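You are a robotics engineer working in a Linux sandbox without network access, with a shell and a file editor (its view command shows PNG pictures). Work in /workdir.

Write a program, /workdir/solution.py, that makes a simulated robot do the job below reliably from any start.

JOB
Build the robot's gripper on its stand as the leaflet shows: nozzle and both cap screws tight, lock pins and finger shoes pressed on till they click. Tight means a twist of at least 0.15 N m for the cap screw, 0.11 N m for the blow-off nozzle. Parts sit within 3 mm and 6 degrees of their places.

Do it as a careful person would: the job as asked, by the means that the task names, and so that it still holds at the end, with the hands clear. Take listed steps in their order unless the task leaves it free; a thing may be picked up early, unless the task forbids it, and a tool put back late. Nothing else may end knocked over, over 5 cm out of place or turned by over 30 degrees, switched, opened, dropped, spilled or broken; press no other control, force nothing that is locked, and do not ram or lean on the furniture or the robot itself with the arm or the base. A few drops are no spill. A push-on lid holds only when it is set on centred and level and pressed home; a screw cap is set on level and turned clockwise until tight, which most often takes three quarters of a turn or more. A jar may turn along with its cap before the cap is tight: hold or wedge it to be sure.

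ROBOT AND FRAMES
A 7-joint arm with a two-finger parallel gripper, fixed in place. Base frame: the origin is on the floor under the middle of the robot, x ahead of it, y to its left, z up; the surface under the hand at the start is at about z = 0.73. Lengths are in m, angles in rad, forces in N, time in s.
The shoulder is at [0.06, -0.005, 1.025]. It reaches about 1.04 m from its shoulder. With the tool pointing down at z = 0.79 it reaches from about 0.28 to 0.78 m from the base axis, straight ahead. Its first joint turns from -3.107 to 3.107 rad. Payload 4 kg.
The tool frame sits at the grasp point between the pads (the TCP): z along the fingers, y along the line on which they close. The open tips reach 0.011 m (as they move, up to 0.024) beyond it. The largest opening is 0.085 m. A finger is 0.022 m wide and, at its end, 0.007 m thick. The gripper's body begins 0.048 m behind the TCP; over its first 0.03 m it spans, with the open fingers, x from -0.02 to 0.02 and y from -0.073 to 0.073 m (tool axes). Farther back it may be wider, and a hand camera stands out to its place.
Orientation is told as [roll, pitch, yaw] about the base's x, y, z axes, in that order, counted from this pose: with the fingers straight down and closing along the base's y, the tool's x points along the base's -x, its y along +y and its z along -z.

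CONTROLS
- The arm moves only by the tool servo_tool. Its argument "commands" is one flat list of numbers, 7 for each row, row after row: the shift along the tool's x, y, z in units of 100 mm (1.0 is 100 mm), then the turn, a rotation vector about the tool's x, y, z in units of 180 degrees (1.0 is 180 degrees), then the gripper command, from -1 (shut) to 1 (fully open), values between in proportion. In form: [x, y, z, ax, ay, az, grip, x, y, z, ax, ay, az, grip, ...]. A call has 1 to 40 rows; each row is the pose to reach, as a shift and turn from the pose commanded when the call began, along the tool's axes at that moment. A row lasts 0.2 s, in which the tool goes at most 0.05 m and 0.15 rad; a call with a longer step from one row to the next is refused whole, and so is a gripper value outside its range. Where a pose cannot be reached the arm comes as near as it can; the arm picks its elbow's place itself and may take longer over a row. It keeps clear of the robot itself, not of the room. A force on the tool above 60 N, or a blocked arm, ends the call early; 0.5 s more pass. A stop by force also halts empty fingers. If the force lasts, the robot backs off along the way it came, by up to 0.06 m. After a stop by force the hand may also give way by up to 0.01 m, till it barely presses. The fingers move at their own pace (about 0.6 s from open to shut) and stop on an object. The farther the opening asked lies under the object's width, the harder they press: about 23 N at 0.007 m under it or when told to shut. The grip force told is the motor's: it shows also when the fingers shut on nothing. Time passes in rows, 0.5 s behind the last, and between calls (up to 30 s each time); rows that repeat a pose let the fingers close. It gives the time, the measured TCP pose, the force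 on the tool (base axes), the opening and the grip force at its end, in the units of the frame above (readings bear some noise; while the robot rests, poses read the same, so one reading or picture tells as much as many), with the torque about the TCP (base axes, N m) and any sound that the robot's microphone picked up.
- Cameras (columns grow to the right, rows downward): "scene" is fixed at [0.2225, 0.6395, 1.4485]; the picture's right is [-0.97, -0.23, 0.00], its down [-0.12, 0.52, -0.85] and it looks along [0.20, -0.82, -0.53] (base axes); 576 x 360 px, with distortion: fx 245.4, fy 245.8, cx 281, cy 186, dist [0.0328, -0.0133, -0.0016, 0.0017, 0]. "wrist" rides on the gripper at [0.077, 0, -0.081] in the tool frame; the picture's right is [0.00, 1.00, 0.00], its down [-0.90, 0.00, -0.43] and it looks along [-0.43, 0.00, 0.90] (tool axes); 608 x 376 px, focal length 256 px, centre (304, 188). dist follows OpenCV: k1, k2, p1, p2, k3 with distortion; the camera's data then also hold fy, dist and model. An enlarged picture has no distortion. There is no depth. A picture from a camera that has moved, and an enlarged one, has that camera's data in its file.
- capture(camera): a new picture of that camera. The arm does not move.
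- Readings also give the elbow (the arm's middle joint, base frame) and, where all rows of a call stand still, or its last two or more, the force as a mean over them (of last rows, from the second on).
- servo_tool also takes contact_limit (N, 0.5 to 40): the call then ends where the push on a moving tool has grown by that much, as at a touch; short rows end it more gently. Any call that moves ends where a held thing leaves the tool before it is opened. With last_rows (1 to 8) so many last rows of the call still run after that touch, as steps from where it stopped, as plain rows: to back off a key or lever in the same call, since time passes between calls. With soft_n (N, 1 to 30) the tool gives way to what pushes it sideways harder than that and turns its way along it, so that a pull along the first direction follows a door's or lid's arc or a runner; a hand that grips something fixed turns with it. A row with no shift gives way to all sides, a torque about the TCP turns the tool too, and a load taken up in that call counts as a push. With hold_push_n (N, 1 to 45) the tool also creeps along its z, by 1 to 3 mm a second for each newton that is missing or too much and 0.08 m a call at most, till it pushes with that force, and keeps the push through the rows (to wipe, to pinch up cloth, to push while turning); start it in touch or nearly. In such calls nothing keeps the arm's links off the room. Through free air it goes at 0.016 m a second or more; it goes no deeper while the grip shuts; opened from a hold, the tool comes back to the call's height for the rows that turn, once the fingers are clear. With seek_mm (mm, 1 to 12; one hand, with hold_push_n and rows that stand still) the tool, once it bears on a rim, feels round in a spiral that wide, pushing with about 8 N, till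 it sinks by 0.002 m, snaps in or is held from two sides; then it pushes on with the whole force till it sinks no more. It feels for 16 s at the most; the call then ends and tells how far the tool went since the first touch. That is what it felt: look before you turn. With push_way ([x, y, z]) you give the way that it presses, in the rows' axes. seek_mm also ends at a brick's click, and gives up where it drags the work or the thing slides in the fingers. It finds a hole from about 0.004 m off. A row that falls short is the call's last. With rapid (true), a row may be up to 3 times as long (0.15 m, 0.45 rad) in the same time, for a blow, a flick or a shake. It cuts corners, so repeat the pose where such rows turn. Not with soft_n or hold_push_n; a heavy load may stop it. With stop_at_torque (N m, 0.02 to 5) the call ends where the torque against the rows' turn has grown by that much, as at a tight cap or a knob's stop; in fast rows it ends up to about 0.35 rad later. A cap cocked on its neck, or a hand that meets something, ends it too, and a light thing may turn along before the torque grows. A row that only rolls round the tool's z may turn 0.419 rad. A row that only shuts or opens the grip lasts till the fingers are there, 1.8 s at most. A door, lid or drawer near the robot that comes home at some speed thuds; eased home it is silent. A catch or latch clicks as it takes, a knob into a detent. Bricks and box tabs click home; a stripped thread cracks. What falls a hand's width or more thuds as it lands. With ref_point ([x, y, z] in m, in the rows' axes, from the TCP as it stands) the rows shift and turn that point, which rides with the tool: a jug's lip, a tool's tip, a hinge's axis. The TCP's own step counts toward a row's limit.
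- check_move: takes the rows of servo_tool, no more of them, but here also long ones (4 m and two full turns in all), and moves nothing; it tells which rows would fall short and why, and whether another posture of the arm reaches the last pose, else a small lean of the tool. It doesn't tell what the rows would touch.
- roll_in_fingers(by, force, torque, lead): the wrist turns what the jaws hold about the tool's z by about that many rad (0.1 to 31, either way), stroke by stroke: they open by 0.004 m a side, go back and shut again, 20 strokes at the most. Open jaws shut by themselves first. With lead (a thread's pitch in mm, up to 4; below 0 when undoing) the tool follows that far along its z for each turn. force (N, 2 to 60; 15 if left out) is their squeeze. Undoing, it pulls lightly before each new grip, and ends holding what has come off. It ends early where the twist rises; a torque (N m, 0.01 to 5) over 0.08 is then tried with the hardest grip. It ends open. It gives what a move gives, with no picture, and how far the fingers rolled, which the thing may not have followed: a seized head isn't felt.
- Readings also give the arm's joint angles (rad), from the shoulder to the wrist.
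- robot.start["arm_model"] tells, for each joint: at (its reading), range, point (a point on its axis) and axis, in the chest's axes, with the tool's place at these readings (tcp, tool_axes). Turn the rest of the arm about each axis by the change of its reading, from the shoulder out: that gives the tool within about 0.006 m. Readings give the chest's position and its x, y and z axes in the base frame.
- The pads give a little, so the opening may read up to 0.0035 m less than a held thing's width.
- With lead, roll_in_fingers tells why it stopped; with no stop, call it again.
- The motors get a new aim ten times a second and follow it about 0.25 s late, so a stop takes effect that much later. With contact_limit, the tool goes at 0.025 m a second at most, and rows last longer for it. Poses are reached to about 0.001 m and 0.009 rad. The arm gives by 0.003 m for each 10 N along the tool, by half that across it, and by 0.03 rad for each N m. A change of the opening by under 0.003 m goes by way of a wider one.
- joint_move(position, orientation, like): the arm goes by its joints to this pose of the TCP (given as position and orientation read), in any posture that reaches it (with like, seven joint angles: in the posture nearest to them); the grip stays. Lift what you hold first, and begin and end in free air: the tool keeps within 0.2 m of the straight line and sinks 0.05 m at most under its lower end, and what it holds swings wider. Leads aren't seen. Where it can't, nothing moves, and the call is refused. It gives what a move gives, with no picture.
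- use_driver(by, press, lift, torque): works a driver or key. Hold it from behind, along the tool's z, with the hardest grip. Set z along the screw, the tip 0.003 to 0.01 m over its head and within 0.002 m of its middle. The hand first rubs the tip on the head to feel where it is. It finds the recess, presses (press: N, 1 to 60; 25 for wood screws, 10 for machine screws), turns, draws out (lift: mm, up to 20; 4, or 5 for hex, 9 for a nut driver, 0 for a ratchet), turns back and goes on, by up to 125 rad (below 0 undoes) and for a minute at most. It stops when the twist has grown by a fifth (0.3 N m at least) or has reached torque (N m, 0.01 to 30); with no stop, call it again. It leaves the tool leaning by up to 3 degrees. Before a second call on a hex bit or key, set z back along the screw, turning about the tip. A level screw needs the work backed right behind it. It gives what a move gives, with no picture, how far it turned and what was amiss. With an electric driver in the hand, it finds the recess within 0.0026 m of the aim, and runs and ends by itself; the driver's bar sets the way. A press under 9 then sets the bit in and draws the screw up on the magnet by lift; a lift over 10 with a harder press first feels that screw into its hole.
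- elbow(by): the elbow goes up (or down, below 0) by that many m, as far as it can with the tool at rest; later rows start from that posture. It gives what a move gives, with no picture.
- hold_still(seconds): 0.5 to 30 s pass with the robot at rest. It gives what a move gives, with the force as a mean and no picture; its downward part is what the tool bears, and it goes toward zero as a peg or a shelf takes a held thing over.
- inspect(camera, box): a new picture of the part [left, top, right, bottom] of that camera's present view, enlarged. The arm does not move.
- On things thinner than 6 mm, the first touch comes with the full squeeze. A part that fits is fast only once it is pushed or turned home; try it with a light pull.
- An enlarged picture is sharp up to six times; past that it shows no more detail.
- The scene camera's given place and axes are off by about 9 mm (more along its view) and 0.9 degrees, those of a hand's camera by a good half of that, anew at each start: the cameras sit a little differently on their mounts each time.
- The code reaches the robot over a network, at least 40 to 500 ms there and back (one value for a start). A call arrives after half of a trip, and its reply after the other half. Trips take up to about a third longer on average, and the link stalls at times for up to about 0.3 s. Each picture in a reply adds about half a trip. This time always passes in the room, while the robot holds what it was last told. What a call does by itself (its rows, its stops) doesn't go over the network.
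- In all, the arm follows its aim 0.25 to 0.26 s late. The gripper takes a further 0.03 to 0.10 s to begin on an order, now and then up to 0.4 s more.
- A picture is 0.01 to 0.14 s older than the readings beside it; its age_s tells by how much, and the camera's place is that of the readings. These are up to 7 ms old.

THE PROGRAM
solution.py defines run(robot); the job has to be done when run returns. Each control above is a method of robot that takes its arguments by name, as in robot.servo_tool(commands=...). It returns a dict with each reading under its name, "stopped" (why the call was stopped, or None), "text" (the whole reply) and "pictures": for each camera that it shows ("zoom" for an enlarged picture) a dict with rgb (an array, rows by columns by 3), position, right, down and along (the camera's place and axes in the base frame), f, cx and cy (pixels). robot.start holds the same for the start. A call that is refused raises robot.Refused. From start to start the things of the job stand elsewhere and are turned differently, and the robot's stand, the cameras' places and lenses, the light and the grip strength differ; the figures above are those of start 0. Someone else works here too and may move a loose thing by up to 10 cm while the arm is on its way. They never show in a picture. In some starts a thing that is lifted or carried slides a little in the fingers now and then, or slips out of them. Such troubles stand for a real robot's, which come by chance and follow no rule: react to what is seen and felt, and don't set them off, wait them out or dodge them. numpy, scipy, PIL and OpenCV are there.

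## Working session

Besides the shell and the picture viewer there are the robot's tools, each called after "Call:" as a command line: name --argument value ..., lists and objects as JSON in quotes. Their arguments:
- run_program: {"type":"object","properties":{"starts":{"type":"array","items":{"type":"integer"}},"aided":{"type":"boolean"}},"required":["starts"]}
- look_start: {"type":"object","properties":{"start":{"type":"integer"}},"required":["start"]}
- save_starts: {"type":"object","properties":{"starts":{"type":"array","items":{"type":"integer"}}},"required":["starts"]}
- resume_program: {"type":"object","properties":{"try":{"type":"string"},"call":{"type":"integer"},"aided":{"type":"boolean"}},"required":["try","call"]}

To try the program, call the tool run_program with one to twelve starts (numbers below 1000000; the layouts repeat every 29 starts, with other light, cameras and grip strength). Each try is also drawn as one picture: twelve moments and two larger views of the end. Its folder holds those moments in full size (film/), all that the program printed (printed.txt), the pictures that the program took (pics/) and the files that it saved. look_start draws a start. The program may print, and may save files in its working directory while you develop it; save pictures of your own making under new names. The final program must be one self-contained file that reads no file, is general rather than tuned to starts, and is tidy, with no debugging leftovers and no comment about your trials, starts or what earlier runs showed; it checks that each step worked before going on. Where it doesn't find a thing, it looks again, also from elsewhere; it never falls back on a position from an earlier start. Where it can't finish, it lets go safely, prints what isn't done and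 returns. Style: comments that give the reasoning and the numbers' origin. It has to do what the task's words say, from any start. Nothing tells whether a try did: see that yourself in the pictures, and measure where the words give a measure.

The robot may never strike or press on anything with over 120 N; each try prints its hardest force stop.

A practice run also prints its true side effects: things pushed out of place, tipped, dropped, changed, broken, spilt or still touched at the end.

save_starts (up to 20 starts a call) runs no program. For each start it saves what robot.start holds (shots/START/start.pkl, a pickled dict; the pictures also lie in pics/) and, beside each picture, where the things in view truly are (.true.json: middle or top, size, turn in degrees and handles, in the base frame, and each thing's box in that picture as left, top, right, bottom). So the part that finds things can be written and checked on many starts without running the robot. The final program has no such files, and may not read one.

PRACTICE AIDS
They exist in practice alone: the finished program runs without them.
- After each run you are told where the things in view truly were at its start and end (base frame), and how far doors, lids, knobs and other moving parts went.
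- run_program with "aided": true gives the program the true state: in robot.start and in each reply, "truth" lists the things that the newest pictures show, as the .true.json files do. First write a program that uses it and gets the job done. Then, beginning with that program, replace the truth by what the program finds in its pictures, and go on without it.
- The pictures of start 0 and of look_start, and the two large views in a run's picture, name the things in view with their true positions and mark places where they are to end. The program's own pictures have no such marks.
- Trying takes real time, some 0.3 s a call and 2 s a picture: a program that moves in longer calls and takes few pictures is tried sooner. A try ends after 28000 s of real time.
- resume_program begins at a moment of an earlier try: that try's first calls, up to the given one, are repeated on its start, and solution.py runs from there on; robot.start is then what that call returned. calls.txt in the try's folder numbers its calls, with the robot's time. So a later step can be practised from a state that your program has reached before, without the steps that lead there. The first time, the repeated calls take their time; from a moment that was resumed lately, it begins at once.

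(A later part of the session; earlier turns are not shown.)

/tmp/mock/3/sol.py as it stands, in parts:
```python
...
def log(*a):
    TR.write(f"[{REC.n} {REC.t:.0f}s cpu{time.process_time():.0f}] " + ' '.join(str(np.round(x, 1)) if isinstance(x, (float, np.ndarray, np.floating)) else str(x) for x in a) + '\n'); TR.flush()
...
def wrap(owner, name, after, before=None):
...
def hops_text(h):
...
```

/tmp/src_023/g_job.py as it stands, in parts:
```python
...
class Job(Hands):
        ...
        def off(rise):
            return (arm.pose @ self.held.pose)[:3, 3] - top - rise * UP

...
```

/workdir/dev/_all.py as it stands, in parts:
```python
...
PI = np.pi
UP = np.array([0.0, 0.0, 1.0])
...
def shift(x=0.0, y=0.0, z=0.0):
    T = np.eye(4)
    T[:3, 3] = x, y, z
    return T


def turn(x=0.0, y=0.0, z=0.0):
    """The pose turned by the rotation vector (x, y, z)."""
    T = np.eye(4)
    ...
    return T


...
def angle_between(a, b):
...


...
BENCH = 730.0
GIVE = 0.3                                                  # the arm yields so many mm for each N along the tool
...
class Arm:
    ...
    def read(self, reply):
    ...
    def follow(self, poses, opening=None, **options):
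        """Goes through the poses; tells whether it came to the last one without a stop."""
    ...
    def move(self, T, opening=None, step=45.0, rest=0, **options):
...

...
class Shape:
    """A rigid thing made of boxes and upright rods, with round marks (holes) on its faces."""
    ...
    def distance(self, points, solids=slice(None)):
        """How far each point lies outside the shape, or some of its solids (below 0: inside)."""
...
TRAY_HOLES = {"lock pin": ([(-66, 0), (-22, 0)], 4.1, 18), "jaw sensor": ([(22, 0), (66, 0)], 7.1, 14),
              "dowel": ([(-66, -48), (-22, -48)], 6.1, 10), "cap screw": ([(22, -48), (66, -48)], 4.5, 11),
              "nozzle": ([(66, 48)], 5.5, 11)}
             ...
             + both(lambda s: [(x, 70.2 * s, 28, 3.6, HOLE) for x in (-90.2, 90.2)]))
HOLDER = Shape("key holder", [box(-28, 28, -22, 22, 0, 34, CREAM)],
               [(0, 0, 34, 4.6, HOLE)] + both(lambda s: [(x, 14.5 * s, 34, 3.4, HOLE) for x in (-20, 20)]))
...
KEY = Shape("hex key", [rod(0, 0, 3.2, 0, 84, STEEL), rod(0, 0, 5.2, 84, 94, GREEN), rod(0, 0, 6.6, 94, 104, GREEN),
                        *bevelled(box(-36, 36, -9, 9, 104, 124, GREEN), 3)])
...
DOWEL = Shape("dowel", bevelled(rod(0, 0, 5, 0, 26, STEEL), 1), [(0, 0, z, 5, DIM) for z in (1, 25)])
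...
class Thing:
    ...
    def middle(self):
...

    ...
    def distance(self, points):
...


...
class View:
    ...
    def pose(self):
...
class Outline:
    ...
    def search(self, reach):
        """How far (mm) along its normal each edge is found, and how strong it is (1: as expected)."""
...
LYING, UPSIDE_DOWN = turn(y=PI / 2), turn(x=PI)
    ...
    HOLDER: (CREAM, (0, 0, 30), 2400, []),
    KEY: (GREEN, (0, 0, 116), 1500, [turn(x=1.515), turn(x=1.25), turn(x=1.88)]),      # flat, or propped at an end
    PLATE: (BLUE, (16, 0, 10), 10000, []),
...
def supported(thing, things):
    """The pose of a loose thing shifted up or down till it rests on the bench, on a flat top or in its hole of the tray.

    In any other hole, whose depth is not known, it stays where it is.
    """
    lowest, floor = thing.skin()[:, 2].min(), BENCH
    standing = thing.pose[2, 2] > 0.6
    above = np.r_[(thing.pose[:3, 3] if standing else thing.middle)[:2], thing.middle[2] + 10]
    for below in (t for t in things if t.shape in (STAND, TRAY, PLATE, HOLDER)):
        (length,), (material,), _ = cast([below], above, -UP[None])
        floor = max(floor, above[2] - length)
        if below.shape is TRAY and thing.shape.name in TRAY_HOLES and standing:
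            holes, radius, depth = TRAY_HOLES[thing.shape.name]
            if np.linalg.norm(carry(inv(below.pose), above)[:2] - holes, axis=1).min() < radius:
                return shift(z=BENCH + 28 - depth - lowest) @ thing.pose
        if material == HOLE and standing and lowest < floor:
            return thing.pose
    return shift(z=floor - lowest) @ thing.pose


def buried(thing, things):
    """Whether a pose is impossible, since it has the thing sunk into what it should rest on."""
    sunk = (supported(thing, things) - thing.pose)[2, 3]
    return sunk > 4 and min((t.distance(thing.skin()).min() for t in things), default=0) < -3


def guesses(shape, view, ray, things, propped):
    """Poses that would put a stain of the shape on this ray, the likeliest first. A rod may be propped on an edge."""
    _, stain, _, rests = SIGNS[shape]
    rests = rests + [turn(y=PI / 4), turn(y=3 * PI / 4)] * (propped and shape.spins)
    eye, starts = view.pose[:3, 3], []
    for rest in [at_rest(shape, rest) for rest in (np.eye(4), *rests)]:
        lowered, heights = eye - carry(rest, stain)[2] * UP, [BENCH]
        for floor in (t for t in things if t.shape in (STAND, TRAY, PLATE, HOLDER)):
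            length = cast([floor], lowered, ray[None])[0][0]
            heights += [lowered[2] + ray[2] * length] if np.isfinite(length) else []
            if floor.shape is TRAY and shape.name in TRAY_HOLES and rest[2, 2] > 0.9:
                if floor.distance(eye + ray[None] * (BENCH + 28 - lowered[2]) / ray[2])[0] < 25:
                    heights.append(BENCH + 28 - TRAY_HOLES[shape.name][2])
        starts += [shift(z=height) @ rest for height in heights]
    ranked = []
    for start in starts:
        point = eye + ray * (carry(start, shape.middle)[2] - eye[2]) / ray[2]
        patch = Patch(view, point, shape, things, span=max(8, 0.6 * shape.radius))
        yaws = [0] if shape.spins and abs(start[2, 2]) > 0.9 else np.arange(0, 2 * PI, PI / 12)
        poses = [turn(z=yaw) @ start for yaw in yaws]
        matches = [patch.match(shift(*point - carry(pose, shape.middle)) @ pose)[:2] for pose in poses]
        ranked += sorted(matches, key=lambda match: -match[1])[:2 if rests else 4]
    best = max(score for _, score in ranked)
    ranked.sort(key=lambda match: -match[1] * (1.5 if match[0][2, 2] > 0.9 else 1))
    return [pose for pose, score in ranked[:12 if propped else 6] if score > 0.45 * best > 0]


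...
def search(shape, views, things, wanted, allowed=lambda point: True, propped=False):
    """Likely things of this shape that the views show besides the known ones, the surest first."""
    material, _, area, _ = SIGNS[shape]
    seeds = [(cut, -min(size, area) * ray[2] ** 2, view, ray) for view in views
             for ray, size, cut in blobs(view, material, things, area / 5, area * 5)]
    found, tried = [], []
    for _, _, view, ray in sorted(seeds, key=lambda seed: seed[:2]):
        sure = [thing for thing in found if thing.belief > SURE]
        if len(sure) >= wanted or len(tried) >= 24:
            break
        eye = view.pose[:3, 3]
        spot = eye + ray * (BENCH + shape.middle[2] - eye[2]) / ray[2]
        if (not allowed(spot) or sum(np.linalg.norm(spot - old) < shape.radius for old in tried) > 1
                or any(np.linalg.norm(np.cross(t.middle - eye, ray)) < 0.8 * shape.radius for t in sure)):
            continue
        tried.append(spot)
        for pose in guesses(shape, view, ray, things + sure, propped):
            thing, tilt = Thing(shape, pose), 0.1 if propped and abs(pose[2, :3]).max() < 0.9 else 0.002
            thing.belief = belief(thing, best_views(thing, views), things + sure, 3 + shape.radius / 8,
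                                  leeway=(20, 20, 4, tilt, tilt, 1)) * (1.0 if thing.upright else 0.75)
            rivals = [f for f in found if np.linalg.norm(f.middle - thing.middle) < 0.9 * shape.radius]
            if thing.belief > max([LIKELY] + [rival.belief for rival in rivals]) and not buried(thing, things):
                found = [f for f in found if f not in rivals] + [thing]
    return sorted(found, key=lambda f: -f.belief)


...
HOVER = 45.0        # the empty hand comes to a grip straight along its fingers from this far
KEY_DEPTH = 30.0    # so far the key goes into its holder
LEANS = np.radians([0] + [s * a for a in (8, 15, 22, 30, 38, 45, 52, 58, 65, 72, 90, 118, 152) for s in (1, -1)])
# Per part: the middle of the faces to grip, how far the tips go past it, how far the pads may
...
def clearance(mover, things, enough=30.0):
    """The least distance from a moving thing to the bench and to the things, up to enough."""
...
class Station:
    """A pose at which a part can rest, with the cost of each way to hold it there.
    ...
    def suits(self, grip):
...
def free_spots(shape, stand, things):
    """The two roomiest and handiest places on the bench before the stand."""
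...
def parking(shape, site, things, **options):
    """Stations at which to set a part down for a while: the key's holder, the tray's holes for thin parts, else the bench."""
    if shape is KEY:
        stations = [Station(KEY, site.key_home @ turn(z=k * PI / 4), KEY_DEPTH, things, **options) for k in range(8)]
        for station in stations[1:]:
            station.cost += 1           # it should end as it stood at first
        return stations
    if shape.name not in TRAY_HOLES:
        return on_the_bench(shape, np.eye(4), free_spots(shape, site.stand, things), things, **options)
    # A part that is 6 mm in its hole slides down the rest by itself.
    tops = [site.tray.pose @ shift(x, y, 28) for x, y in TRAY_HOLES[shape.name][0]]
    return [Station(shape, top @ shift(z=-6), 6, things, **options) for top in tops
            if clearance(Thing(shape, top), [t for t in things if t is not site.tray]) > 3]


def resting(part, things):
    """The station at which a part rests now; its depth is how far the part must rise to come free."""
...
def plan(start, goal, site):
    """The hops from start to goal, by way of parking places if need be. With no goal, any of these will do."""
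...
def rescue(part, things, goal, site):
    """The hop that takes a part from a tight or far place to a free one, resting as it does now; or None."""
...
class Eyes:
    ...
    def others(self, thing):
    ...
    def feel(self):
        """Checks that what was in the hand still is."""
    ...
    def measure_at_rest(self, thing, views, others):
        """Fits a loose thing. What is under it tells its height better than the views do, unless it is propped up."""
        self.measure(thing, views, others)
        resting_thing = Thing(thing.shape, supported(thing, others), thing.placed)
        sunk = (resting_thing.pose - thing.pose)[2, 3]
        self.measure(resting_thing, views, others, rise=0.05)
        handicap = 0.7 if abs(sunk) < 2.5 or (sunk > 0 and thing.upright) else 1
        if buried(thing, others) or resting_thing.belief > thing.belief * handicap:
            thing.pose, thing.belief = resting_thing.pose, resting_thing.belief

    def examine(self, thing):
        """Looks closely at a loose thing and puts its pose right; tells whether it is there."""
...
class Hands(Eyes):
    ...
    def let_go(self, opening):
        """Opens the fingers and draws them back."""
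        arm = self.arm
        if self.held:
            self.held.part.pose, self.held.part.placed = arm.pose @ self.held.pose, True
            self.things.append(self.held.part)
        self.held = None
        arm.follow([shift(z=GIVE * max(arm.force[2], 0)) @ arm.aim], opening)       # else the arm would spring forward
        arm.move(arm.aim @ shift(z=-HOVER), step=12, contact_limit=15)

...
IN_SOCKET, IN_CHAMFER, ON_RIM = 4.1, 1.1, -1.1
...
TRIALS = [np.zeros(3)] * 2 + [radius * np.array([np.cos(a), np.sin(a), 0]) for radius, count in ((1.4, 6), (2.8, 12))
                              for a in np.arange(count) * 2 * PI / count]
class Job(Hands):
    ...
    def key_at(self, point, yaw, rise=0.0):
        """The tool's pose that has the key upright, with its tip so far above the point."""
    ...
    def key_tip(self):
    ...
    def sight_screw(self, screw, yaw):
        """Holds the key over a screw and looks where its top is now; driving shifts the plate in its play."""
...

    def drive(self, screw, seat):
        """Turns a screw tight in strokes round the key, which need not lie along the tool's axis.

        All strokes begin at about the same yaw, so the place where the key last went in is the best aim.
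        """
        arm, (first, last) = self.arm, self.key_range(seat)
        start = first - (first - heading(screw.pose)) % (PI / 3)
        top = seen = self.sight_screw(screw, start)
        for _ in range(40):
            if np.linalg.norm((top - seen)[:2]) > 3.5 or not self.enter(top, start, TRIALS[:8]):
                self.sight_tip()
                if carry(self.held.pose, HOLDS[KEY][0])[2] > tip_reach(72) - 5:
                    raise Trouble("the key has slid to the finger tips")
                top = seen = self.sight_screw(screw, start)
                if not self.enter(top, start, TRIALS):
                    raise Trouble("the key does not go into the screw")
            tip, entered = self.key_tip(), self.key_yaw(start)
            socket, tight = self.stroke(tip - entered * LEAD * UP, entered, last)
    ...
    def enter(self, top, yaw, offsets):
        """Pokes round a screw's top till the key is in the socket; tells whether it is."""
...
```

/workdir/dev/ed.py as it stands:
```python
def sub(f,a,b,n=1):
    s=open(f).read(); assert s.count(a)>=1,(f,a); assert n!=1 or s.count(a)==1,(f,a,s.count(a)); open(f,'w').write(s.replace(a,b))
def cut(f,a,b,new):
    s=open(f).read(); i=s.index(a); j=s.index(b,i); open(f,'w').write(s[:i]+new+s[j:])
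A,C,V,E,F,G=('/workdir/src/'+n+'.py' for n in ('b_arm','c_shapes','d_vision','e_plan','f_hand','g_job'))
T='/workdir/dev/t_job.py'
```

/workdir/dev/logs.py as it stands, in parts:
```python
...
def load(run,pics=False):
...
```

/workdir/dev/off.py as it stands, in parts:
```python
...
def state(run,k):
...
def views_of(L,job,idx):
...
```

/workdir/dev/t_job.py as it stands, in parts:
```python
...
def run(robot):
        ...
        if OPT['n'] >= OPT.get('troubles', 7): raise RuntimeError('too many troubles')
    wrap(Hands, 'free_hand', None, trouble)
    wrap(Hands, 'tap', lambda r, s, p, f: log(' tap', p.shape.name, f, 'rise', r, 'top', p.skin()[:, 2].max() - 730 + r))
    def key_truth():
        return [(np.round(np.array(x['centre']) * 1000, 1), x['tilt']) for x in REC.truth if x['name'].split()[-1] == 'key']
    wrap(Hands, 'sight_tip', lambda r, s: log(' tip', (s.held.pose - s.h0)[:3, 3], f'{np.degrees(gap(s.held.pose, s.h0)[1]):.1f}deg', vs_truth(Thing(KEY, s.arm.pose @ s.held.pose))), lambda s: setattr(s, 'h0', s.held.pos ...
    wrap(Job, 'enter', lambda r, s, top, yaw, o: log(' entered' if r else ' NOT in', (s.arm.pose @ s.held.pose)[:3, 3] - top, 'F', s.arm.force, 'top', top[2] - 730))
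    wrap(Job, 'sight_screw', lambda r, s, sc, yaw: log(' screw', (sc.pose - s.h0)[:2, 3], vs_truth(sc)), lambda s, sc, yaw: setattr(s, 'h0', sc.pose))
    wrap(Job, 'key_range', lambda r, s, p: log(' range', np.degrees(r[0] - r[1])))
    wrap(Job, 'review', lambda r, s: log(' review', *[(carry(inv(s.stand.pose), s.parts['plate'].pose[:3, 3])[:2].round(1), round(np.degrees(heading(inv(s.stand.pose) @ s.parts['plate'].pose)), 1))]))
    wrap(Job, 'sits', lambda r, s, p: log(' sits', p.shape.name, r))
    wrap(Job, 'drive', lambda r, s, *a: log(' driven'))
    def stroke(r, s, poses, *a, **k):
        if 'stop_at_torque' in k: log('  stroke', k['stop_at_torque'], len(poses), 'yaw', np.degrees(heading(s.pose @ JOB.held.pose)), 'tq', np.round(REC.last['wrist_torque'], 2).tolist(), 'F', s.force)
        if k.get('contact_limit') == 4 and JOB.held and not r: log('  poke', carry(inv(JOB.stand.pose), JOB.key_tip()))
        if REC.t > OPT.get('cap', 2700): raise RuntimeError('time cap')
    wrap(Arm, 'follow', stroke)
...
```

```bash
cd /workdir; grep -v "stopped in row.*force on the tool changed" runs/029_start41/trace.txt | awk '/^\[(42[0-9]|4[3-9][0-9]|50[0-9]|51[0-5]) /' | cut -c1-170; echo; grep -v "stopped in row.*force on the tool changed" runs/029_start46/trace.txt | awk '/== 9 /{p=1} /== 10 /{p=0} p' | cut -c1-170
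```

```text
[422 983s cpu79]   poke [64.8 -5.1 71.1]
[423 985s cpu79]  press 5 None z 71.1 F [-1.1  0.4  4.8]
[424 988s cpu79]   stroke 0.1 16 yaw 157.3 tq [0.1, 0.07, 0.03] F [0.  0.6 5.1]
[424 988s cpu79]  press 5 None z 71.1 F [0.  0.6 5.1]
[427 995s cpu80]   poke [65.7 -4.9 71.3]
[428 996s cpu80]  press 5 None z 71.2 F [0.1 0.  4.5]
[429 1000s cpu80]   stroke 0.1 16 yaw 157.2 tq [0.0, 0.06, -0.01] F [-0.6  0.8  3.5]
[429 1000s cpu80]  press 5 None z 70.8 F [-0.6  0.8  3.5]
[429 1000s cpu80]  entered [-1.6  0.7 -2.9] F [-0.6  0.8  3.5] top 73.7
[430 1007s cpu80]   stroke 0.1 30 yaw -82.7 tq [0.11, -0.02, 0.02] F [-0.5  1.3  4.3]
[435 1021s cpu80]   poke [65.3 -4.6 70.7]
[436 1022s cpu80]  press 5 None z 70.7 F [-0.9 -0.3  5.1]
[436 1022s cpu80]  entered [-0.  -0.4 -2.8] F [-0.9 -0.3  5.1] top 73.5
[437 1031s cpu80]   stroke 0.1 39 yaw -82.8 tq [-0.05, -0.17, 0.05] F [ 2.3 -0.1  2.1]
[442 1045s cpu80]   poke [65.5 -2.9 68.9]
[442 1045s cpu80]  entered [ 1.5 -0.3 -4.2] F [-0.6 -0.1  0.3] top 73.1
[443 1047s cpu80]    . servo_tool {'stop_at_torque': 0.12} | stopped in row 7: the torque grew by the amount asked; the commanded pose is now the measured one 
[443 1047s cpu80]   stroke 0.1 39 yaw -171.2 tq [0.03, 0.05, -0.03] F [-0.3  0.  -0.5]
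[445 1056s cpu80]   stroke 0.2 36 yaw 151.5 tq [0.05, -0.06, 0.01] F [0.7 0.9 0.2]
[449 1064s cpu80]   poke [65.2 -2.8 69.1]
[449 1064s cpu80]  entered [ 0.2  0.2 -3.7] F [ 0.8 -0.4 -0.1] top 72.8
[450 1066s cpu80]    . servo_tool {'stop_at_torque': 0.12} | stopped in row 7: the torque grew by the amount asked; the commanded pose is now the measured one 
[450 1066s cpu80]   stroke 0.1 38 yaw -178.4 tq [-0.02, 0.0, 0.0] F [-0.1 -0.1 -0.7]
[452 1075s cpu80]   stroke 0.2 37 yaw 144.4 tq [-0.13, -0.14, -0.02] F [ 1.1 -0.5  0.5]
[456 1083s cpu80]   poke [65.1 -2.7 69.1]
[456 1083s cpu80]  entered [ 0.1  0.1 -3.7] F [-0.5 -0.7  1. ] top 72.8
[457 1085s cpu80]    . servo_tool {'stop_at_torque': 0.12} | stopped in row 7: the torque grew by the amount asked; the commanded pose is now the measured one 
[457 1085s cpu80]   stroke 0.1 37 yaw 174.2 tq [0.04, 0.04, 0.0] F [-0.6  0.5 -1.6]
[459 1088s cpu80]    . servo_tool {'stop_at_torque': 0.24} | stopped in row 11: the torque grew by the amount asked; the commanded pose is now the measured one 
[459 1088s cpu80]   stroke 0.2 37 yaw 168.3 tq [0.02, -0.02, 0.06] F [-0.1 -0.3  0. ]
[461 1091s cpu80] !! TROUBLE <run_path>.Trouble: the screw binds 3 mm above its seat
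[465 1104s cpu80]  press 2 None z 28.5 F [-0.2 -1.2  3.2]
[467 1105s cpu80]  tip [-1.  -0.1  0.2] 0.4deg err [ 2.4  1.1 -0.1] dyaw 0.1 tilt 0/2
[472 1121s cpu81]  lowered [ 0.1  0.  -0. ] F [-1.4  0.3  2.7]
[474 1125s cpu81] == 8 tightening the screws
[477 1138s cpu85]  press 4 None z 93.6 F [-0.5  0.4  3.3]
[478 1140s cpu85]  tap cap screw 4 rise -3.5 top 69.4
[482 1147s cpu86]  measure cap screw [66. -2. 56.] b0.98 err [ 0.8 -0.4 -0.6] tilt 0/0
[486 1154s cpu86]  measure hex key [230. 129.  68.] b0.48 err [-1.1 -0.5  1.6] dyaw 0.2 tilt 0/2
[486 1154s cpu86]  measure hex key [230. 129.  68.] b0.48 err [-1.1 -0.6  1.6] dyaw 0.2 tilt 0/2
[486 1154s cpu90]  measure hex key [230. 129.  65.] b0.55 err [-1.2 -0.2 -0.9] dyaw 0.2 tilt 0/2
[486 1154s cpu90]  measure hex key [230. 129.  65.] b0.55 err [-1.2 -0.2 -0.9] dyaw 0.2 tilt 0/2
[486 1154s cpu90]  plan 15/15 w72 o84/84 c0.1/0.1 at[ -0. -18.]
[494 1172s cpu90]  pick True width 72.1
[497 1184s cpu91]  press 2 None z 27.0 F [-1.  -0.2  1.8]
[499 1185s cpu91]  tip [4.6 0.5 0.2] 2.3deg err [ 0.8 -0.2 -0.3] dyaw 0.0 tilt 2/2
[499 1185s cpu91]  range 308.3
[501 1190s cpu91]  screw [-0.3  0.6] err [ 0.5  0.2 -0.6] tilt 0/0
[503 1196s cpu91]   poke [65.8 -2.6 65.1]
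[503 1196s cpu91]  entered [-0.1 -0.2 -4.3] F [0.  0.1 0.2] top 69.4
[504 1197s cpu91]    . servo_tool {'stop_at_torque': 0.12} | stopped in row 4: the torque grew by the amount asked; the commanded pose is now the measured one 
[504 1197s cpu91]   stroke 0.1 33 yaw 166.7 tq [0.0, -0.08, 0.03] F [0.6 0.3 0.6]
[506 1200s cpu91]    . servo_tool {'stop_at_torque': 0.24} | stopped in row 9: the torque grew by the amount asked; the commanded pose is now the measured one 
[506 1200s cpu91]   stroke 0.2 37 yaw 163.7 tq [0.02, -0.04, 0.08] F [-0.3 -0.3 -0.3]
[508 1203s cpu91]  driven
[508 1203s cpu91] == 9 putting the key back
[511 1214s cpu92]  press 2 None z 28.2 F [-0.3  0.5  3. ]
[513 1215s cpu92]  tip [-0.2  0.   0.1] 0.1deg err [ 1.3 -0.5 -0. ] dyaw 0.2 tilt 0/0

[524 1186s cpu93] == 9 putting the key back
[527 1197s cpu94]  press 2 None z 28.2 F [-0.4  0.2  2.7]
[529 1198s cpu94]  tip [-0.5 -0.1  0.1] 0.3deg err [1.8 1.2 0.4] dyaw 0.3 tilt 0/1
[535 1214s cpu94]  lowered [-0.  -0.2 -0. ] F [-2.3  0.6  3.7]
[541 1223s cpu95]  measure hex key [231. 133.  67.] b0.34 err [2.6 0.1 1. ] dyaw -8.1 tilt 0/2
[541 1223s cpu95]  measure hex key [232. 131.  67.] b0.34 err [ 1.2 -0.7  1. ] dyaw -5.3 tilt 0/2
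[541 1223s cpu101] !! TROUBLE <run_path>.Trouble: the key is not seen in its holder
[543 1232s cpu101] == 9 putting the key back
[547 1238s cpu101]  measure hex key [232. 129.  68.] b0.62 err [-0.8 -0.6  1.5] dyaw -0.4 tilt 0/2
[547 1238s cpu101]  measure hex key [235. 129.  96.] b0.21 err [-1.3 -3.3 30. ] dyaw -0.2 tilt 0/2
[551 1250s cpu108]  measure hex key [235. 129.  92.] b0.21 err [-1.3 -3.6 25.6] dyaw -0.2 tilt 0/2
[551 1250s cpu108]  measure hex key [236. 129.  96.] b0.20 err [-1.4 -4.  30. ] dyaw -0.2 tilt 0/2
[551 1250s cpu112]  measure hex key [232. 129.  67.] b0.58 err [-0.7 -0.3  0.6] dyaw -0.3 tilt 0/2
[551 1250s cpu112]  measure hex key [232. 129.  67.] b0.58 err [-0.7 -0.4  0.6] dyaw -0.3 tilt 0/2
[551 1250s cpu112]  plan 8/8 w72 o84/84 c0.0/0.0 at[  0. -18.]
[559 1267s cpu112]  pick True width 72.0
[562 1279s cpu113]  press 2 None z 28.6 F [-1.7 -0.2  1.1]
[564 1280s cpu113]  tip [ 3.6 -2.1  1.1] 2.1deg err [0.4 0.9 0.4] dyaw -0.3 tilt 2/3
[569 1295s cpu113]  lowered [-0.2  0.  -0. ] F [-1.4  0.3  4.8]
[575 1304s cpu113]  measure hex key [230. 134.  66.] b0.72 err [ 0.5  0.7 -0.2] dyaw -0.1 tilt 0/0
[575 1304s cpu114]  measure hex key [230. 134.  66.] b0.72 err [ 0.5  0.7 -0.2] dyaw -0.2 tilt 0/0
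[579 1310s cpu114]  measure adapter plate [16. -1. 45.] b0.61 err [ 0.9  0.6 -1.7] dyaw 0.3 tilt 0/0
[579 1310s cpu114]  sits adapter plate True
[583 1316s cpu115]  measure gripper body [ -1. -12.  79.] b0.73 err [ 1.5  0.4 -1.4] dyaw 0.3 tilt 0/0
[583 1316s cpu115]  sits gripper body True
[583 1316s cpu115]  review (array([ 0.5, -0.4]), np.float64(-1.7))
```

```bash
cd /workdir; python3 dev/e1.py 029_start41 418 480 screw key 2>&1 | sed 's/screw 616 1[01] 787 y[-0-9]* t0//' | cut -c1-170; cat dev/e1.py | cut -c1-250
```

```text
418 4 hold5 t973 609.8 -117.2 914.7 | 0 15 -49 F -1 -1 4 w72.1  | screw 613 -121 788 y-34 t0 | 
419 16 hold5 stop0.12 t977 612.4 -116.1 914.8 | 0 15 -113 F 1 1 3 w72.1  | screw 613 -121 788 y-90 t0 | 
420 3 t978 611.8 -116.7 921.1 | 0 15 -113 F 0 0 0 w72.1  | screw 613 -121 788 y-90 t0 | 
421 10 cont4 t981 608.1 -117.9 919.7 | 0 15 -49 F 0 -1 -2 w72.1  | screw 613 -121 788 y-90 t0 | 
422 12 cont4 t983 608.8 -118.0 914.4 | 0 15 -49 F 1 -1 0 w72.1 STOP | screw 613 -121 788 y-90 t0 | 
423 4 hold5 t985 608.9 -118.0 914.4 | 0 15 -49 F -1 0 5 w72.1  | screw 613 -121 788 y-90 t0 | 
424 16 hold5 stop0.12 t988 611.8 -117.2 914.4 | 0 15 -113 F 0 1 5 w72.1  | screw 613 -121 788 y-148 t0 | 
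425 3 t990 611.3 -118.3 921.8 | 0 15 -113 F 1 0 -1 w72.1  | screw 613 -121 788 y-148 t0 | 
426 10 cont4 t992 608.1 -118.9 921.0 | 0 15 -49 F 1 0 0 w72.1  | screw 613 -121 788 y-148 t0 | 
427 12 cont4 t995 609.2 -119.4 914.6 | 0 15 -49 F 1 -1 0 w72.1 STOP | screw 613 -121 788 y-148 t0 | 
428 4 hold5 t996 609.1 -119.2 914.5 | 0 15 -49 F 0 0 4 w72.1  | screw 613 -121 788 y-148 t0 | 
429 16 hold5 stop0.12 t1000 610.7 -117.7 914.1 | 0 15 -113 F -1 1 4 w72.1  | screw 613 -121 788 y158 t0 | 
430 30 stop0.12 t1007 609.3 -119.0 914.0 | 0 15 7 F 0 1 4 w72.1  | screw 613 -121 787 y53 t0 | 
431 1 t1008 609.3 -120.3 912.7 | -1 15 11 F 2 -2 1 w72.1  | screw 613 -121 787 y53 t0 | 
432 40 t1016 610.2 -118.4 921.9 | 0 15 -73 F 0 -1 -1 w72.1  | screw 613 -121 787 y53 t0 | 
433 3 t1017 610.0 -118.1 922.7 | 0 15 -49 F 0 0 0 w72.1  | screw 613 -121 787 y53 t0 | 
434 2 cont4 t1018 609.7 -118.2 919.9 | 0 15 -49 F 0 0 0 w72.1  | screw 613 -121 787 y53 t0 | 
435 12 cont4 t1021 609.6 -118.6 914.0 | 0 15 -49 F 0 -1 0 w72.1 STOP | screw 613 -121 787 y53 t0 | 
436 4 hold5 t1022 609.7 -118.5 914.0 | 0 15 -49 F -1 0 5 w72.1  | screw 613 -121 787 y53 t0 | 
437 39 stop0.12 t1031 610.1 -120.4 912.7 | 0 15 7 F 2 0 2 w72.1  | screw 613 -121 787 y-31 t0 | screw 617 11 787 y41 t0
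438 1 t1031 609.7 -120.2 912.5 | -1 15 11 F 0 0 4 w72.1  | screw 613 -121 787 y-31 t0 | screw 617 11 787 y41 t0
439 40 t1040 610.6 -119.5 922.1 | 0 15 -74 F 0 0 0 w72.1  | screw 613 -121 787 y-31 t0 | screw 617 11 787 y41 t0
440 3 t1041 609.2 -118.8 921.5 | 0 15 -49 F 1 0 0 w72.1  | screw 613 -121 787 y-31 t0 | screw 617 11 787 y41 t0
441 2 cont4 t1042 609.4 -119.2 919.8 | 0 15 -49 F 0 1 0 w72.1  | screw 613 -121 787 y-31 t0 | screw 617 11 787 y41 t0
442 12 cont4 t1045 610.6 -118.9 912.2 | 0 15 -49 F -1 0 0 w72.1 STOP | screw 613 -121 787 y-31 t0 | screw 617 11 787 y41 t0
443 39 stop0.12 t1047 612.3 -119.2 911.3 | 0 15 -81 F 0 0 0 w72.1 STOP | screw 613 -121 787 y-47 t0 | screw 617 11 787 y41 t0
444 1 t1048 611.7 -118.3 912.3 | 0 15 -77 F 1 0 -1 w72.1  | screw 613 -121 787 y-47 t0 | screw 617 11 787 y41 t0
445 36 stop0.24 t1056 613.3 -118.5 912.8 | 0 15 -118 F 1 1 0 w72.1  | screw 613 -121 787 y-47 t0 | screw 617 11 787 y41 t0
446 1 t1056 613.5 -119.0 912.8 | 0 15 -115 F 1 0 1 w72.1  | screw 613 -121 787 y-47 t0 | screw 617 11 787 y41 t0
447 14 t1060 611.0 -118.7 922.8 | 0 15 -55 F 0 1 -1 w72.1  | screw 613 -121 787 y-47 t0 | screw 617 11 787 y41 t0
448 2 cont4 t1061 610.9 -118.8 921.8 | 0 15 -55 F 0 0 0 w72.1  | screw 613 -121 787 y-47 t0 | screw 617 11 787 y41 t0
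449 12 cont4 t1064 611.0 -118.6 912.4 | 0 15 -55 F 1 0 0 w72.1 STOP | screw 613 -121 787 y-47 t0 | screw 617 11 787 y41 t0
450 38 stop0.12 t1066 611.8 -118.8 911.3 | 0 15 -88 F 0 0 -1 w72.1 STOP | screw 613 -121 787 y-56 t0 | screw 617 11 787 y41 t0
451 1 t1067 612.3 -118.6 912.8 | 0 15 -84 F 0 0 -1 w72.1  | screw 613 -121 787 y-56 t0 | screw 617 11 787 y41 t0
452 37 stop0.24 t1075 613.6 -119.2 912.6 | 0 15 -126 F 1 0 0 w72.1  | screw 613 -121 787 y-56 t0 | screw 617 11 787 y41 t0
453 1 t1076 613.5 -119.2 912.5 | 0 15 -122 F 0 0 0 w72.1  | screw 613 -121 787 y-56 t0 | screw 617 11 787 y41 t0
454 14 t1079 612.2 -118.0 922.9 | 0 15 -62 F 1 0 0 w72.1  | screw 613 -121 787 y-56 t0 | screw 617 11 787 y41 t0
455 2 cont4 t1080 612.2 -118.5 921.1 | 0 15 -62 F 0 0 0 w72.1  | screw 613 -121 787 y-56 t0 | screw 617 11 787 y41 t0
456 12 cont4 t1083 611.9 -118.5 912.4 | 0 15 -62 F 0 -1 1 w72.1 STOP | screw 613 -121 787 y-56 t0 | screw 617 11 787 y41 t0
457 37 stop0.12 t1085 612.9 -118.6 911.9 | 0 15 -96 F -1 0 -2 w72.1 STOP | screw 613 -121 787 y-63 t0 | screw 617 11 787 y41 t0
458 1 t1086 612.7 -119.1 912.4 | 0 15 -92 F 1 0 0 w72.1  | screw 613 -121 787 y-63 t0 | screw 617 11 787 y41 t0
459 37 stop0.24 t1088 613.1 -118.7 912.0 | 0 15 -102 F 0 0 0 w72.1 STOP | screw 613 -121 787 y-63 t0 | screw 617 11 787 y41 t0
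460 1 t1089 612.8 -118.8 912.0 | 0 15 -98 F 2 0 0 w72.1  | screw 613 -121 787 y-63 t0 | screw 617 11 787 y41 t0
461 8 t1091 612.6 -118.3 941.1 | 0 15 -98 F 0 0 0 w72.1  | screw 613 -121 787 y-63 t0 | screw 617 11 787 y41 t0
462 9 cont20 t1094 612.6 -118.2 966.9 | 0 15 -98 F -1 0 -1 w72.1  | screw 613 -121 787 y-63 t0 | screw 617 11 787 y41 t0
463 19 t1098 637.2 215.2 895.3 | 0 15 -150 F -1 0 0 w72.1  | screw 617 11 787 y41 t0 | screw 613 -121 787 y-63 t0
464 24 cont2 t1103 636.7 215.4 871.8 | 0 15 -150 F 0 0 0 w72.1 STOP | screw 617 11 787 y41 t0 | screw 613 -121 787 y-63 t0
465 4 hold2 t1104 636.7 215.4 871.8 | 0 15 -150 F 0 -1 3 w72.1  | screw 617 11 787 y41 t0 | screw 613 -121 787 y-63 t0
466 3 t1105 636.3 215.4 895.6 | 0 15 -150 F -1 0 0 w72.1  | screw 617 11 787 y41 t0 | screw 613 -121 787 y-63 t0
467 inspect
468 24 t1111 749.7 -285.4 899.4 | 0 15 -180 F 1 0 0 w72.1  | screw 613 -121 787 y-63 t0 | screw 617 11 787 y41 t0
469 3 cont5 t1112 749.7 -285.4 884.2 | 0 15 -180 F 0 0 -1 w72.1  | screw 613 -121 787 y-63 t0 | screw 617 11 787 y41 t0
470 3 cont5 t1114 749.8 -285.5 884.5 | 0 15 -180 F -1 1 -1 w72.1  | screw 613 -121 787 y-63 t0 | screw 617 11 787 y41 t0
471 3 cont5 t1115 750.0 -284.0 883.1 | 0 15 -180 F 0 1 0 w72.1  | screw 613 -121 787 y-63 t0 | screw 617 11 787 y41 t0
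472 26 cont7 t1121 750.2 -284.7 847.7 | 0 15 -180 F -1 0 3 w72.1  | screw 613 -121 787 y-63 t0 | screw 617 11 787 y41 t0
473 1 t1122 750.0 -284.8 844.7 | 0 15 -180 F -1 1 0 w84.5  | screw 613 -121 787 y-63 t0 | screw 617 11 787 y41 t0
474 4 cont15 t1125 738.1 -284.2 888.6 | 0 15 -180 F 0 0 0 w84.5  | screw 613 -121 787 y-63 t0 | screw 617 11 787 y41 t0
475 20 t1133 615.5 -125.1 841.1 | 0 0 90 F 0 0 0 w0.0  | screw 613 -121 787 y-63 t0 | screw 617 11 787 y41 t0
476 17 cont3 t1137 615.6 -125.2 823.7 | 0 0 90 F 0 0 1 w0.0 STOP | screw 613 -121 787 y-63 t0 | screw 617 11 787 y41 t0
477 5 hold4 t1138 615.8 -125.2 823.7 | 0 0 90 F 0 0 3 w0.0  | screw 613 -121 787 y-63 t0 | screw 617 11 787 y41 t0
478 3 t1140 614.8 -124.8 851.4 | 0 0 90 F 0 0 1 w0.0  | screw 613 -121 787 y-63 t0 | screw 617 11 787 y41 t0
479 21 t1145 566.9 -110.1 874.0 | 0 17 167 F 0 0 1 w85.3  | screw 613 -121 787 y-63 t0 | screw 617 11 787 y41 t0
480 inspect
import sys; sys.path.insert(0,'dev')
from logs import *
np.set_printoptions(suppress=True,precision=1,linewidth=250)
run=sys.argv[1]; L=load(run); a,b=int(sys.argv[2]),int(sys.argv[3]); names=sys.argv[4].split(',') if len(sys.argv)>4 else ['key','screw']
for i,(n,kw,r) in enumerate(L):
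    if a<=i<=b:
        if 'position' not in r: print(i,n); continue
        p=np.array(r['position'])*1000
        T=sorted((x for x in r.get('truth',[]) if x['name'].split()[-1] in names),key=lambda x:np.linalg.norm((np.array(x['centre'])*1000-p)[:2]))[:2]; T.sort(key=lambda x:x['name'])
        print(i,len(kw.get('commands',[]))//7 or n,*[f'{k[:4]}{v}' for k,v in kw.items() if k not in('commands','push_way','camera','box')],f"t{r['time']:.0f}",*p.round(1),'|',*np.degrees(r['orientation']).round().astype(int),'F',*np.round(r.get('con
```

```bash
cd /workdir; for s in 46 33; do grep -v "stopped in row.*force on the tool changed" runs/029_start$s/trace.txt | awk '/== 14 /{p=1} /== 15 /{p=0} p' | cut -c1-170; echo; done; grep -h "measure dowel" runs/02[379]*/trace.txt | awk '{ if ($0 ~ / 3[0-2]\.\] b/) print }' | grep -o "b0\.[0-9]*" | sort | uniq -c | tr '\n' ' '
```

```text
[687 1605s cpu128] == 14 mounting the left finger
[691 1612s cpu129]  measure finger [-49. 138.  28.] b0.87 err [ 0.8  0.7 -0.4] dyaw -0.2 tilt 0/0
[691 1612s cpu129]  measure finger [-49. 138.  28.] b0.84 err [ 0.8  0.6 -0. ] dyaw -0.0 tilt 0/0
[691 1612s cpu130]  plan 0/0 w24 o36/36 c0.0/0.2 at[ 0. -8.]
[699 1626s cpu130]  pick True width 24.1
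[700 1629s cpu130]    . servo_tool {} | stopped in row 7: the held thing left the tool; the commanded pose is now the measured one 
[700 1629s cpu130] !! TROUBLE <run_path>.Trouble: the finger has left the fingers
[702 1632s cpu130]  discover finger
[712 1648s cpu133]  measure finger [-125.   79.   18.] b0.87 err [ 0.5  1.4 -0.7] dyaw 10.4 tilt 90/90
[712 1648s cpu133]  measure finger [-125.   79.   19.] b0.84 err [0.6 1.2 0.1] dyaw 43.9 tilt 90/90
[712 1648s cpu133]  discover finger [-125.   79.   19.] b0.84
[716 1657s cpu134]  measure finger [-124.   79.   18.] b0.86 err [ 0.6  1.  -0.6] dyaw 7.6 tilt 90/90
[716 1657s cpu134]  measure finger [-124.   79.   19.] b0.83 err [0.8 0.9 0.1] dyaw 62.3 tilt 90/90
[716 1657s cpu134] == 14 mounting the left finger
[720 1663s cpu135]  measure gripper body [ -1. -12.  79.] b0.72 err [ 1.5  1.1 -1.2] dyaw 0.3 tilt 0/0
[720 1663s cpu135]  sits gripper body True
[724 1671s cpu136]  measure finger [-125.   79.   18.] b0.86 err [ 0.7  1.1 -0.5] dyaw 19.1 tilt 90/90
[724 1671s cpu136]  measure finger [-124.   79.   19.] b0.84 err [0.8 1.1 0.1] dyaw 49.3 tilt 90/90
[724 1671s cpu138]  plan 0/0 w24 o36/36 c0.4/0.4 at[-7. -3.]>45/45 w24 o36/36 c1.5/1.2 at[ 7. -3.]>0/0 w12 o24/24 c0.0/0.0 at[ 0. -8.]
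[731 1684s cpu138]  pick True width 24.0
[733 1694s cpu139]  hold [0. 0. 0.] 0.0deg err [ 0.7  0.2 -0.3] dyaw 0.7 tilt 90/90
[738 1701s cpu139]  lowered [-0.1  0.4  0. ] F [-0.4  1.4 -0.1]
[746 1714s cpu140]  measure finger [ 380. -190.   18.] b0.81 err [ 0.6  0.7 -0.6] dyaw 76.7 tilt 90/90
[746 1714s cpu140]  measure finger [ 380. -190.   19.] b0.78 err [ 0.5  0.7 -0. ] dyaw -54.1 tilt 90/90
[746 1714s cpu140]  plan 45/45 w24 o36/36 c1.5/1.2 at[ 7. -3.]>0/0 w12 o24/24 c0.0/0.0 at[ 0. -8.]
[754 1728s cpu140]  pick True width 23.9
[755 1731s cpu141]    . servo_tool {} | stopped in row 8: the held thing left the tool; the commanded pose is now the measured one 
[755 1731s cpu141] !! TROUBLE <run_path>.Trouble: the finger has left the fingers
[757 1734s cpu141]  discover finger
[769 1756s cpu143]  measure finger [ 379. -191.   18.] b0.83 err [ 1.1  0.2 -1.3] dyaw -50.8 tilt 90/90
[769 1756s cpu143]  measure finger [ 379. -191.   19.] b0.77 err [0.9 0.2 0. ] dyaw -44.6 tilt 90/90
[769 1756s cpu143]  discover finger [ 379. -191.   19.] b0.77
[773 1762s cpu144]  measure finger [ 379. -191.   18.] b0.84 err [ 1.   0.2 -1.1] dyaw 87.3 tilt 90/90
[773 1762s cpu144]  measure finger [ 379. -191.   19.] b0.78 err [ 0.8  0.2 -0. ] dyaw -62.6 tilt 90/90
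[773 1762s cpu144] == 14 mounting the left finger
[777 1769s cpu145]  measure gripper body [ -1. -12.  79.] b0.70 err [ 1.6  1.  -1.3] dyaw 0.2 tilt 0/0
[777 1769s cpu145]  sits gripper body True
[781 1776s cpu145]  measure finger [ 379. -191.   19.] b0.80 err [ 0.7  0.1 -0.3] dyaw 81.9 tilt 90/90
[781 1776s cpu145]  measure finger [ 379. -191.   19.] b0.79 err [0.7 0.  0. ] dyaw 83.0 tilt 90/90
[781 1776s cpu146]  plan 45/45 w24 o36/36 c1.5/1.2 at[ 7. -3.]>0/0 w12 o24/24 c0.0/0.0 at[ 0. -8.]
[789 1791s cpu146]  pick True width 24.1
[791 1799s cpu146]  hold [0. 0. 0.] 0.0deg err [0.7 0.2 0.2] dyaw -0.2 tilt 0/0
[794 1803s cpu146]  lowered [-0.7  0.1 -0.2] F [-0.8  0.3 -0.3]
[802 1820s cpu147]  measure finger [ 380. -190.   28.] b0.83 err [0.4 0.4 0. ] dyaw 0.2 tilt 0/0
[802 1820s cpu147]  measure finger [ 380. -190.   28.] b0.83 err [0.4 0.4 0. ] dyaw 0.2 tilt 0/0
[802 1820s cpu147]  plan 0/0 w12 o24/24 c0.0/0.0 at[ 0. -8.]
[810 1834s cpu147]  pick True width 12.3
[814 1843s cpu148]  hold [0. 0. 0.] 0.0deg err [1.2 0.2 0.3] dyaw 0.3 tilt 0/0
[818 1849s cpu148]  lowered [-0.2 -0.2  0. ] F [2.8 0.2 2.5]
[824 1858s cpu149]  measure finger [-33.  -0. 128.] b0.91 err [1.3 0.6 0.4] dyaw 0.3 tilt 0/0
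[824 1858s cpu149]  sits finger True

[564 1349s cpu82] == 14 mounting the left finger
[568 1356s cpu82]  measure finger [375.  48.  29.] b0.82 err [0.7 0.7 0.8] dyaw 0.4 tilt 0/0
[568 1356s cpu83]  measure finger [375.  48.  28.] b0.83 err [0.9 0.8 0.1] dyaw 0.5 tilt 0/0
[568 1356s cpu83]  plan 0/0 w12 o24/24 c0.0/0.0 at[ 0. -8.]
[577 1372s cpu83]  pick True width 12.0
[578 1374s cpu83]    . servo_tool {} | stopped in row 8: the held thing left the tool; the commanded pose is now the measured one 
[578 1374s cpu83] !! TROUBLE <run_path>.Trouble: the finger has left the fingers
[580 1378s cpu83]  discover finger
[590 1392s cpu86]  measure finger [464. -19.  18.] b0.75 err [ 0.6  0.5 -0.5] dyaw 80.3 tilt 90/90
[590 1392s cpu86]  measure finger [464. -20.  19.] b0.75 err [0.5 0.4 0. ] dyaw -61.9 tilt 90/90
[590 1392s cpu86]  discover finger [464. -20.  19.] b0.75
[594 1398s cpu86]  measure finger [464. -20.  19.] b0.73 err [ 0.4  0.6 -0.2] dyaw -82.0 tilt 90/90
[594 1398s cpu86]  measure finger [464. -20.  19.] b0.73 err [0.3 0.5 0. ] dyaw -81.1 tilt 90/90
[594 1398s cpu86] == 14 mounting the left finger
[598 1406s cpu87]  measure gripper body [  0. -12.  80.] b0.70 err [ 0.7  0.1 -0.9] dyaw -0.3 tilt 0/0
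[598 1406s cpu87]  sits gripper body True
[603 1415s cpu87]  measure finger [464. -20.  19.] b0.75 err [0.3 0.4 0.3] dyaw -26.1 tilt 90/90
[603 1415s cpu88]  measure finger [464. -20.  19.] b0.76 err [0.4 0.4 0. ] dyaw -10.9 tilt 90/90
[603 1415s cpu88]  plan 38/52 w24 o36/36 c1.7/0.8 at[-7. -3.]>0/0 w12 o24/24 c0.0/0.0 at[ 0. -8.]
[615 1435s cpu88]  pick True width 24.2
[617 1442s cpu89]  hold [0. 0. 0.] 0.0deg err [0.5 0.3 0.1] dyaw 0.2 tilt 0/0
[621 1449s cpu89]  lowered [ 0.1 -1.7  0.1] F [0.4 0.8 0.3]
[627 1461s cpu89]  measure finger [ 222. -150.   28.] b0.84 err [0.9 0.6 0.1] dyaw 0.3 tilt 0/0
[627 1461s cpu89]  measure finger [ 222. -150.   28.] b0.84 err [0.9 0.6 0. ] dyaw 0.2 tilt 0/0
[627 1461s cpu89]  plan 0/0 w12 o24/24 c0.0/0.0 at[ 0. -8.]
[635 1475s cpu89]  pick True width 11.8
[637 1480s cpu90]  hold [0. 0. 0.] 0.0deg err [ 0.7  0.4 -0.5] dyaw -0.4 tilt 0/0
[641 1487s cpu90]  lowered [ 0.5 -0.3  0. ] F [-1.2  0.1  1.6]
[647 1497s cpu90]  measure finger [-32.  -0. 129.] b0.89 err [0.9 0.6 0.6] dyaw -0.2 tilt 0/0
[647 1497s cpu90]  sits finger True

      3 b0.00      20 b0.04       5 b0.05       2 b0.06       2 b0.07       1 b0.09       1 b0.16       1 b0.18       1 b0.28       1 b0.31       1 b0.37       3 b0.39       3 b0.40       2 b0.41       1 b0.45       2 b0.46       3 b0.47       3 b0.48       3 b0.50       1 b0.54       1 b0.55       1 b0.56       1 b0.57       2 b0.58       2 b0.59       1 b0.66       1 b0.72       1 b0.74 
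```

```bash
cd /workdir; cat > /tmp/e.py <<'EOF'
exec(open('/workdir/dev/ed.py').read())
cut(V,'def buried(','def guesses(','''def impossible(thing, things):
    """Whether a pose has the thing sunk into what it should rest on, or a rod aslant with nothing to prop it."""
    skin = thing.skin()
    room = np.min([skin[:, 2] - BENCH, *(t.distance(skin) for t in things)], axis=0)
    if thing.shape.spins and 0.4 < abs(thing.pose[2, 2]) < 0.9:
        touching = np.float32(skin[room < 2, :2])
        return not len(touching) or cv2.pointPolygonTest(cv2.convexHull(touching), thing.middle[:2].tolist(), True) < -3
    return (supported(thing, things) - thing.pose)[2, 3] > 4 and room.min() < -3


''')
sub(V,"and not buried(thing, things):","and not impossible(thing, things):")
sub(F,'''        if buried(thing, others) or resting_thing.belief > thing.belief * handicap:
            thing.pose, thing.belief = resting_thing.pose, resting_thing.belief
''','''        if impossible(thing, others) or resting_thing.belief > thing.belief * handicap:
            thing.pose, thing.belief = resting_thing.pose, resting_thing.belief * (not impossible(resting_thing, others))
''')
sub(V,"[turn(x=1.515), turn(x=1.25), turn(x=1.88)]),      # flat, or propped at an end","[turn(x=a) for a in (1.515, 1.25, 1.88, PI)]),     # flat, propped, or on its handle")
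sub(V,'''        if material == HOLE and standing and lowest < floor:
''','''        if below.shape is HOLDER and thing.shape is KEY and standing and np.isfinite(length):
            return shift(z=BENCH + 34 - KEY_DEPTH - lowest) @ thing.pose
        if material == HOLE and standing and lowest < floor:
''')
sub(V,"or in its hole of the tray.\n\n    In any other hole","or in its own hole.\n\n    In any other hole")
sub(E,"KEY_DEPTH = 30.0    # so far the key goes into its holder\n","")
sub(C,'''HOLDER = Shape(''','''KEY_DEPTH = 30.0        # so far the key goes into its holder
HOLDER = Shape(''')
sub(E,'''    if shape.name not in TRAY_HOLES:
''','''    if shape.name not in TRAY_HOLES or shape is DOWEL:          # a dowel mirrors the tray, and is hard to see there
''')
sub(F,'''        arm.follow([shift(z=GIVE * max(arm.force[2], 0)) @ arm.aim], opening)       # else the arm would spring forward
''','''        if arm.force[2] > 3:            # else the arm would spring forward as the fingers open
            arm.move(shift(z=GIVE * (arm.force[2] - 2)) @ arm.aim, rest=1)
        arm.follow([arm.aim], opening)
''')
sub(G,'''                top = seen = self.sight_screw(screw, start)
                if not self.enter(top, start, TRIALS):
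''','''                top = seen = self.feel_rim(self.sight_screw(screw, start), start)
                if not self.enter(top, start, TRIALS):
''')
sub(G,'''    def drive(self, screw, seat):''','''    def feel_rim(self, top, yaw):
        """A screw's top with its height put right by a touch on the rim; poking round may have turned it down."""
        arm, rim = self.arm, top + 5 * self.parts["body"].pose[:3, 1]
        arm.move(self.key_at(rim, yaw, 6), step=6, rest=1, contact_limit=4)
        arm.move(self.key_at(rim, yaw, -5), step=1.2, contact_limit=4)
        self.feel()
        height = self.key_tip()[2] + ON_RIM
        arm.move(shift(z=6) @ arm.aim)
        return np.r_[top[:2], height]

    def drive(self, screw, seat):''')
sub(T,"    wrap(Job, 'key_range',","    wrap(Job, 'feel_rim', lambda r, s, top, yaw: log(' rim', r[2] - 730, 'was', top[2] - 730))\n    wrap(Job, 'key_range',")
EOF
python3 /tmp/e.py; python3 dev/q7.py; cat > dev/q8.py <<'EOF'
exec(open('/workdir/dev/off.py').read())
for run,k,idx,name in (('029_start44',3,(137,141),'dowel'),('029_start50',4,(185,189),'dowel'),('029_start50',4,(205,208),'dowel'),('029_start50',4,(217,220),'dowel')):
    L=logs.load(run,'names'); job=state(run,k)
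    V=views_of(L,job,range(idx[0],idx[1]+1)); job.close_views=lambda t,c=0:V
    tr=[x for x in L[V[-1].i][2]['truth'] if name in x['name']]; c=np.array(tr[0]['centre'])*1000
    part=min((t for t in job.things if t.shape is DOWEL),key=lambda t:np.linalg.norm(t.middle-c)); t0=time.time()
    print(run,idx,job.examine(part),round(part.belief,2),part.middle-c,np.degrees(angle_between(part.pose[:3,2],UP)),tr[0]['tilt'],time.time()-t0)
run='029_start170'; L=logs.load(run,'names'); job=state(run,8)
job.things=job.others(job.key)
V=views_of(L,job,range(543,549)); f=search(KEY,V,job.things,1); print([(t.belief,t.middle,t.pose[2,2]) for t in f])
key=f[0]; job.things.append(key); V=views_of(L,job,range(549,557)); job.close_views=lambda t,c=0:V
print(job.examine(key),key.belief,key.middle,key.pose[2,2])
o=job.others(key); home=Station(KEY,job.key_home,KEY_DEPTH,o); t0=time.time()
print(hops_text(plan(resting(key,o),home,job)),time.time()-t0)
print(hops_text(rescue(key,o,home,job)),time.time()-t0)
for x,y in ((500,0),(600,-300),(700,200),(450,300)):
  for yaw in (0,.8,1.6):
    k=Thing(KEY,shift(x,y,BENCH+124)@turn(z=yaw)@UPSIDE_DOWN); t0=time.time()
    if clearance(k,o)>-.1: print(x,y,yaw,hops_text(plan(resting(k,o),home,job)),round(time.time()-t0))
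EOF
python3 dev/q8.py
```

```text
028_start83 [126, 128] True 0.77 [-0.78  0.83  1.55] 84.93128462979988 80 4.214724063873291
028_start83 [223, 225] True 0.73 [-0.82  0.67  1.21] 39.771704661811214 45 3.038252592086792
028_start83 [283, 285] True 0.7 [-0.79  0.63  1.27] 39.66967702243203 45 3.040215253829956
028_start83 [140, 142] True 0.84 [-0.85  0.44  0.78] 78.56535744726497 80 4.093870162963867
028_start141 [74, 76] True 0.83 [-1.08 -0.26  1.48] 80.86673961929681 80 4.13074517250061
028_start141 [146, 149] False 0.0 [ 1.87 12.13  8.  ] 0.0 79 2.3608920574188232
029_start44 (137, 141) True 0.5 [-0.12  0.89 -1.  ] 0.009902394153817969 0 5.279268264770508
029_start50 (185, 189) False 0.0 [-0.3  -0.35  0.  ] 0.0 0 0.0742645263671875
029_start50 (205, 208) False 0.0 [-0.3  -0.35  0.  ] 0.0 0 0.07714986801147461
029_start50 (217, 220) False 0.0 [-0.3  -0.35  0.  ] 0.0 0 0.4567832946777344
[(0.4643076399649604, array([ 833.72, -103.81,  791.44]), np.float64(-0.9999995917028743)), (0.23914193261442582, array([ 793.92, -137.5 ,  735.53]), np.float64(0.05588053779675379)), (0.20649912018774064, array([873.99, -69.59, 737.61]), np.float64(0.055792072849161704))]
True 0.7560432436716527 [ 833.16 -104.16  791.99] -0.9999997411753316
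NONE 0.4025423526763916
24/24 w6 o21/18 c0.0/0.5 at[ -1. -17.] 17.25874352455139
500 0 0 NONE 0
500 0 0.8 NONE 0
500 0 1.6 NONE 0
600 -300 0 NONE 0
600 -300 0.8 NONE 0
600 -300 1.6 NONE 0
700 200 0 NONE 0
700 200 0.8 NONE 0
700 200 1.6 NONE 0
450 300 0 NONE 0
450 300 0.8 NONE 0
450 300 1.6 NONE 0
```

```bash
cd /workdir; cat > dev/q9.py <<'EOF'
exec(open('/workdir/dev/off.py').read())
run='029_start170'; job=state(run,8); o=job.others(job.key); home=Station(KEY,job.key_home,KEY_DEPTH,o)
k=Thing(KEY,shift(450,-200,BENCH+124)@UPSIDE_DOWN); s=resting(k,o); G=s.grips
print(s.depth, np.isfinite(s.cost).sum())
for g in np.flatnonzero(np.isfinite(s.cost[0])):
    ok=s.suits(g)
    if ok: print(g,G.width[g],np.degrees(angle_between(-G.poses[g][:3,2],UP)).round(),s.cost[0,g])
spots=free_spots(KEY,job.stand,o)[:1]; print(spots)
EOF
python3 dev/q9.py | tail -30
```

```text
0 24
4214 72 118.0 2.5464429741367365
4228 72 118.0 2.5607478238808117
4229 72 118.0 2.136418688502212
4230 72 118.0 1.8891748945381692
[array([ 464.09, -295.56,  730.  ])]
```

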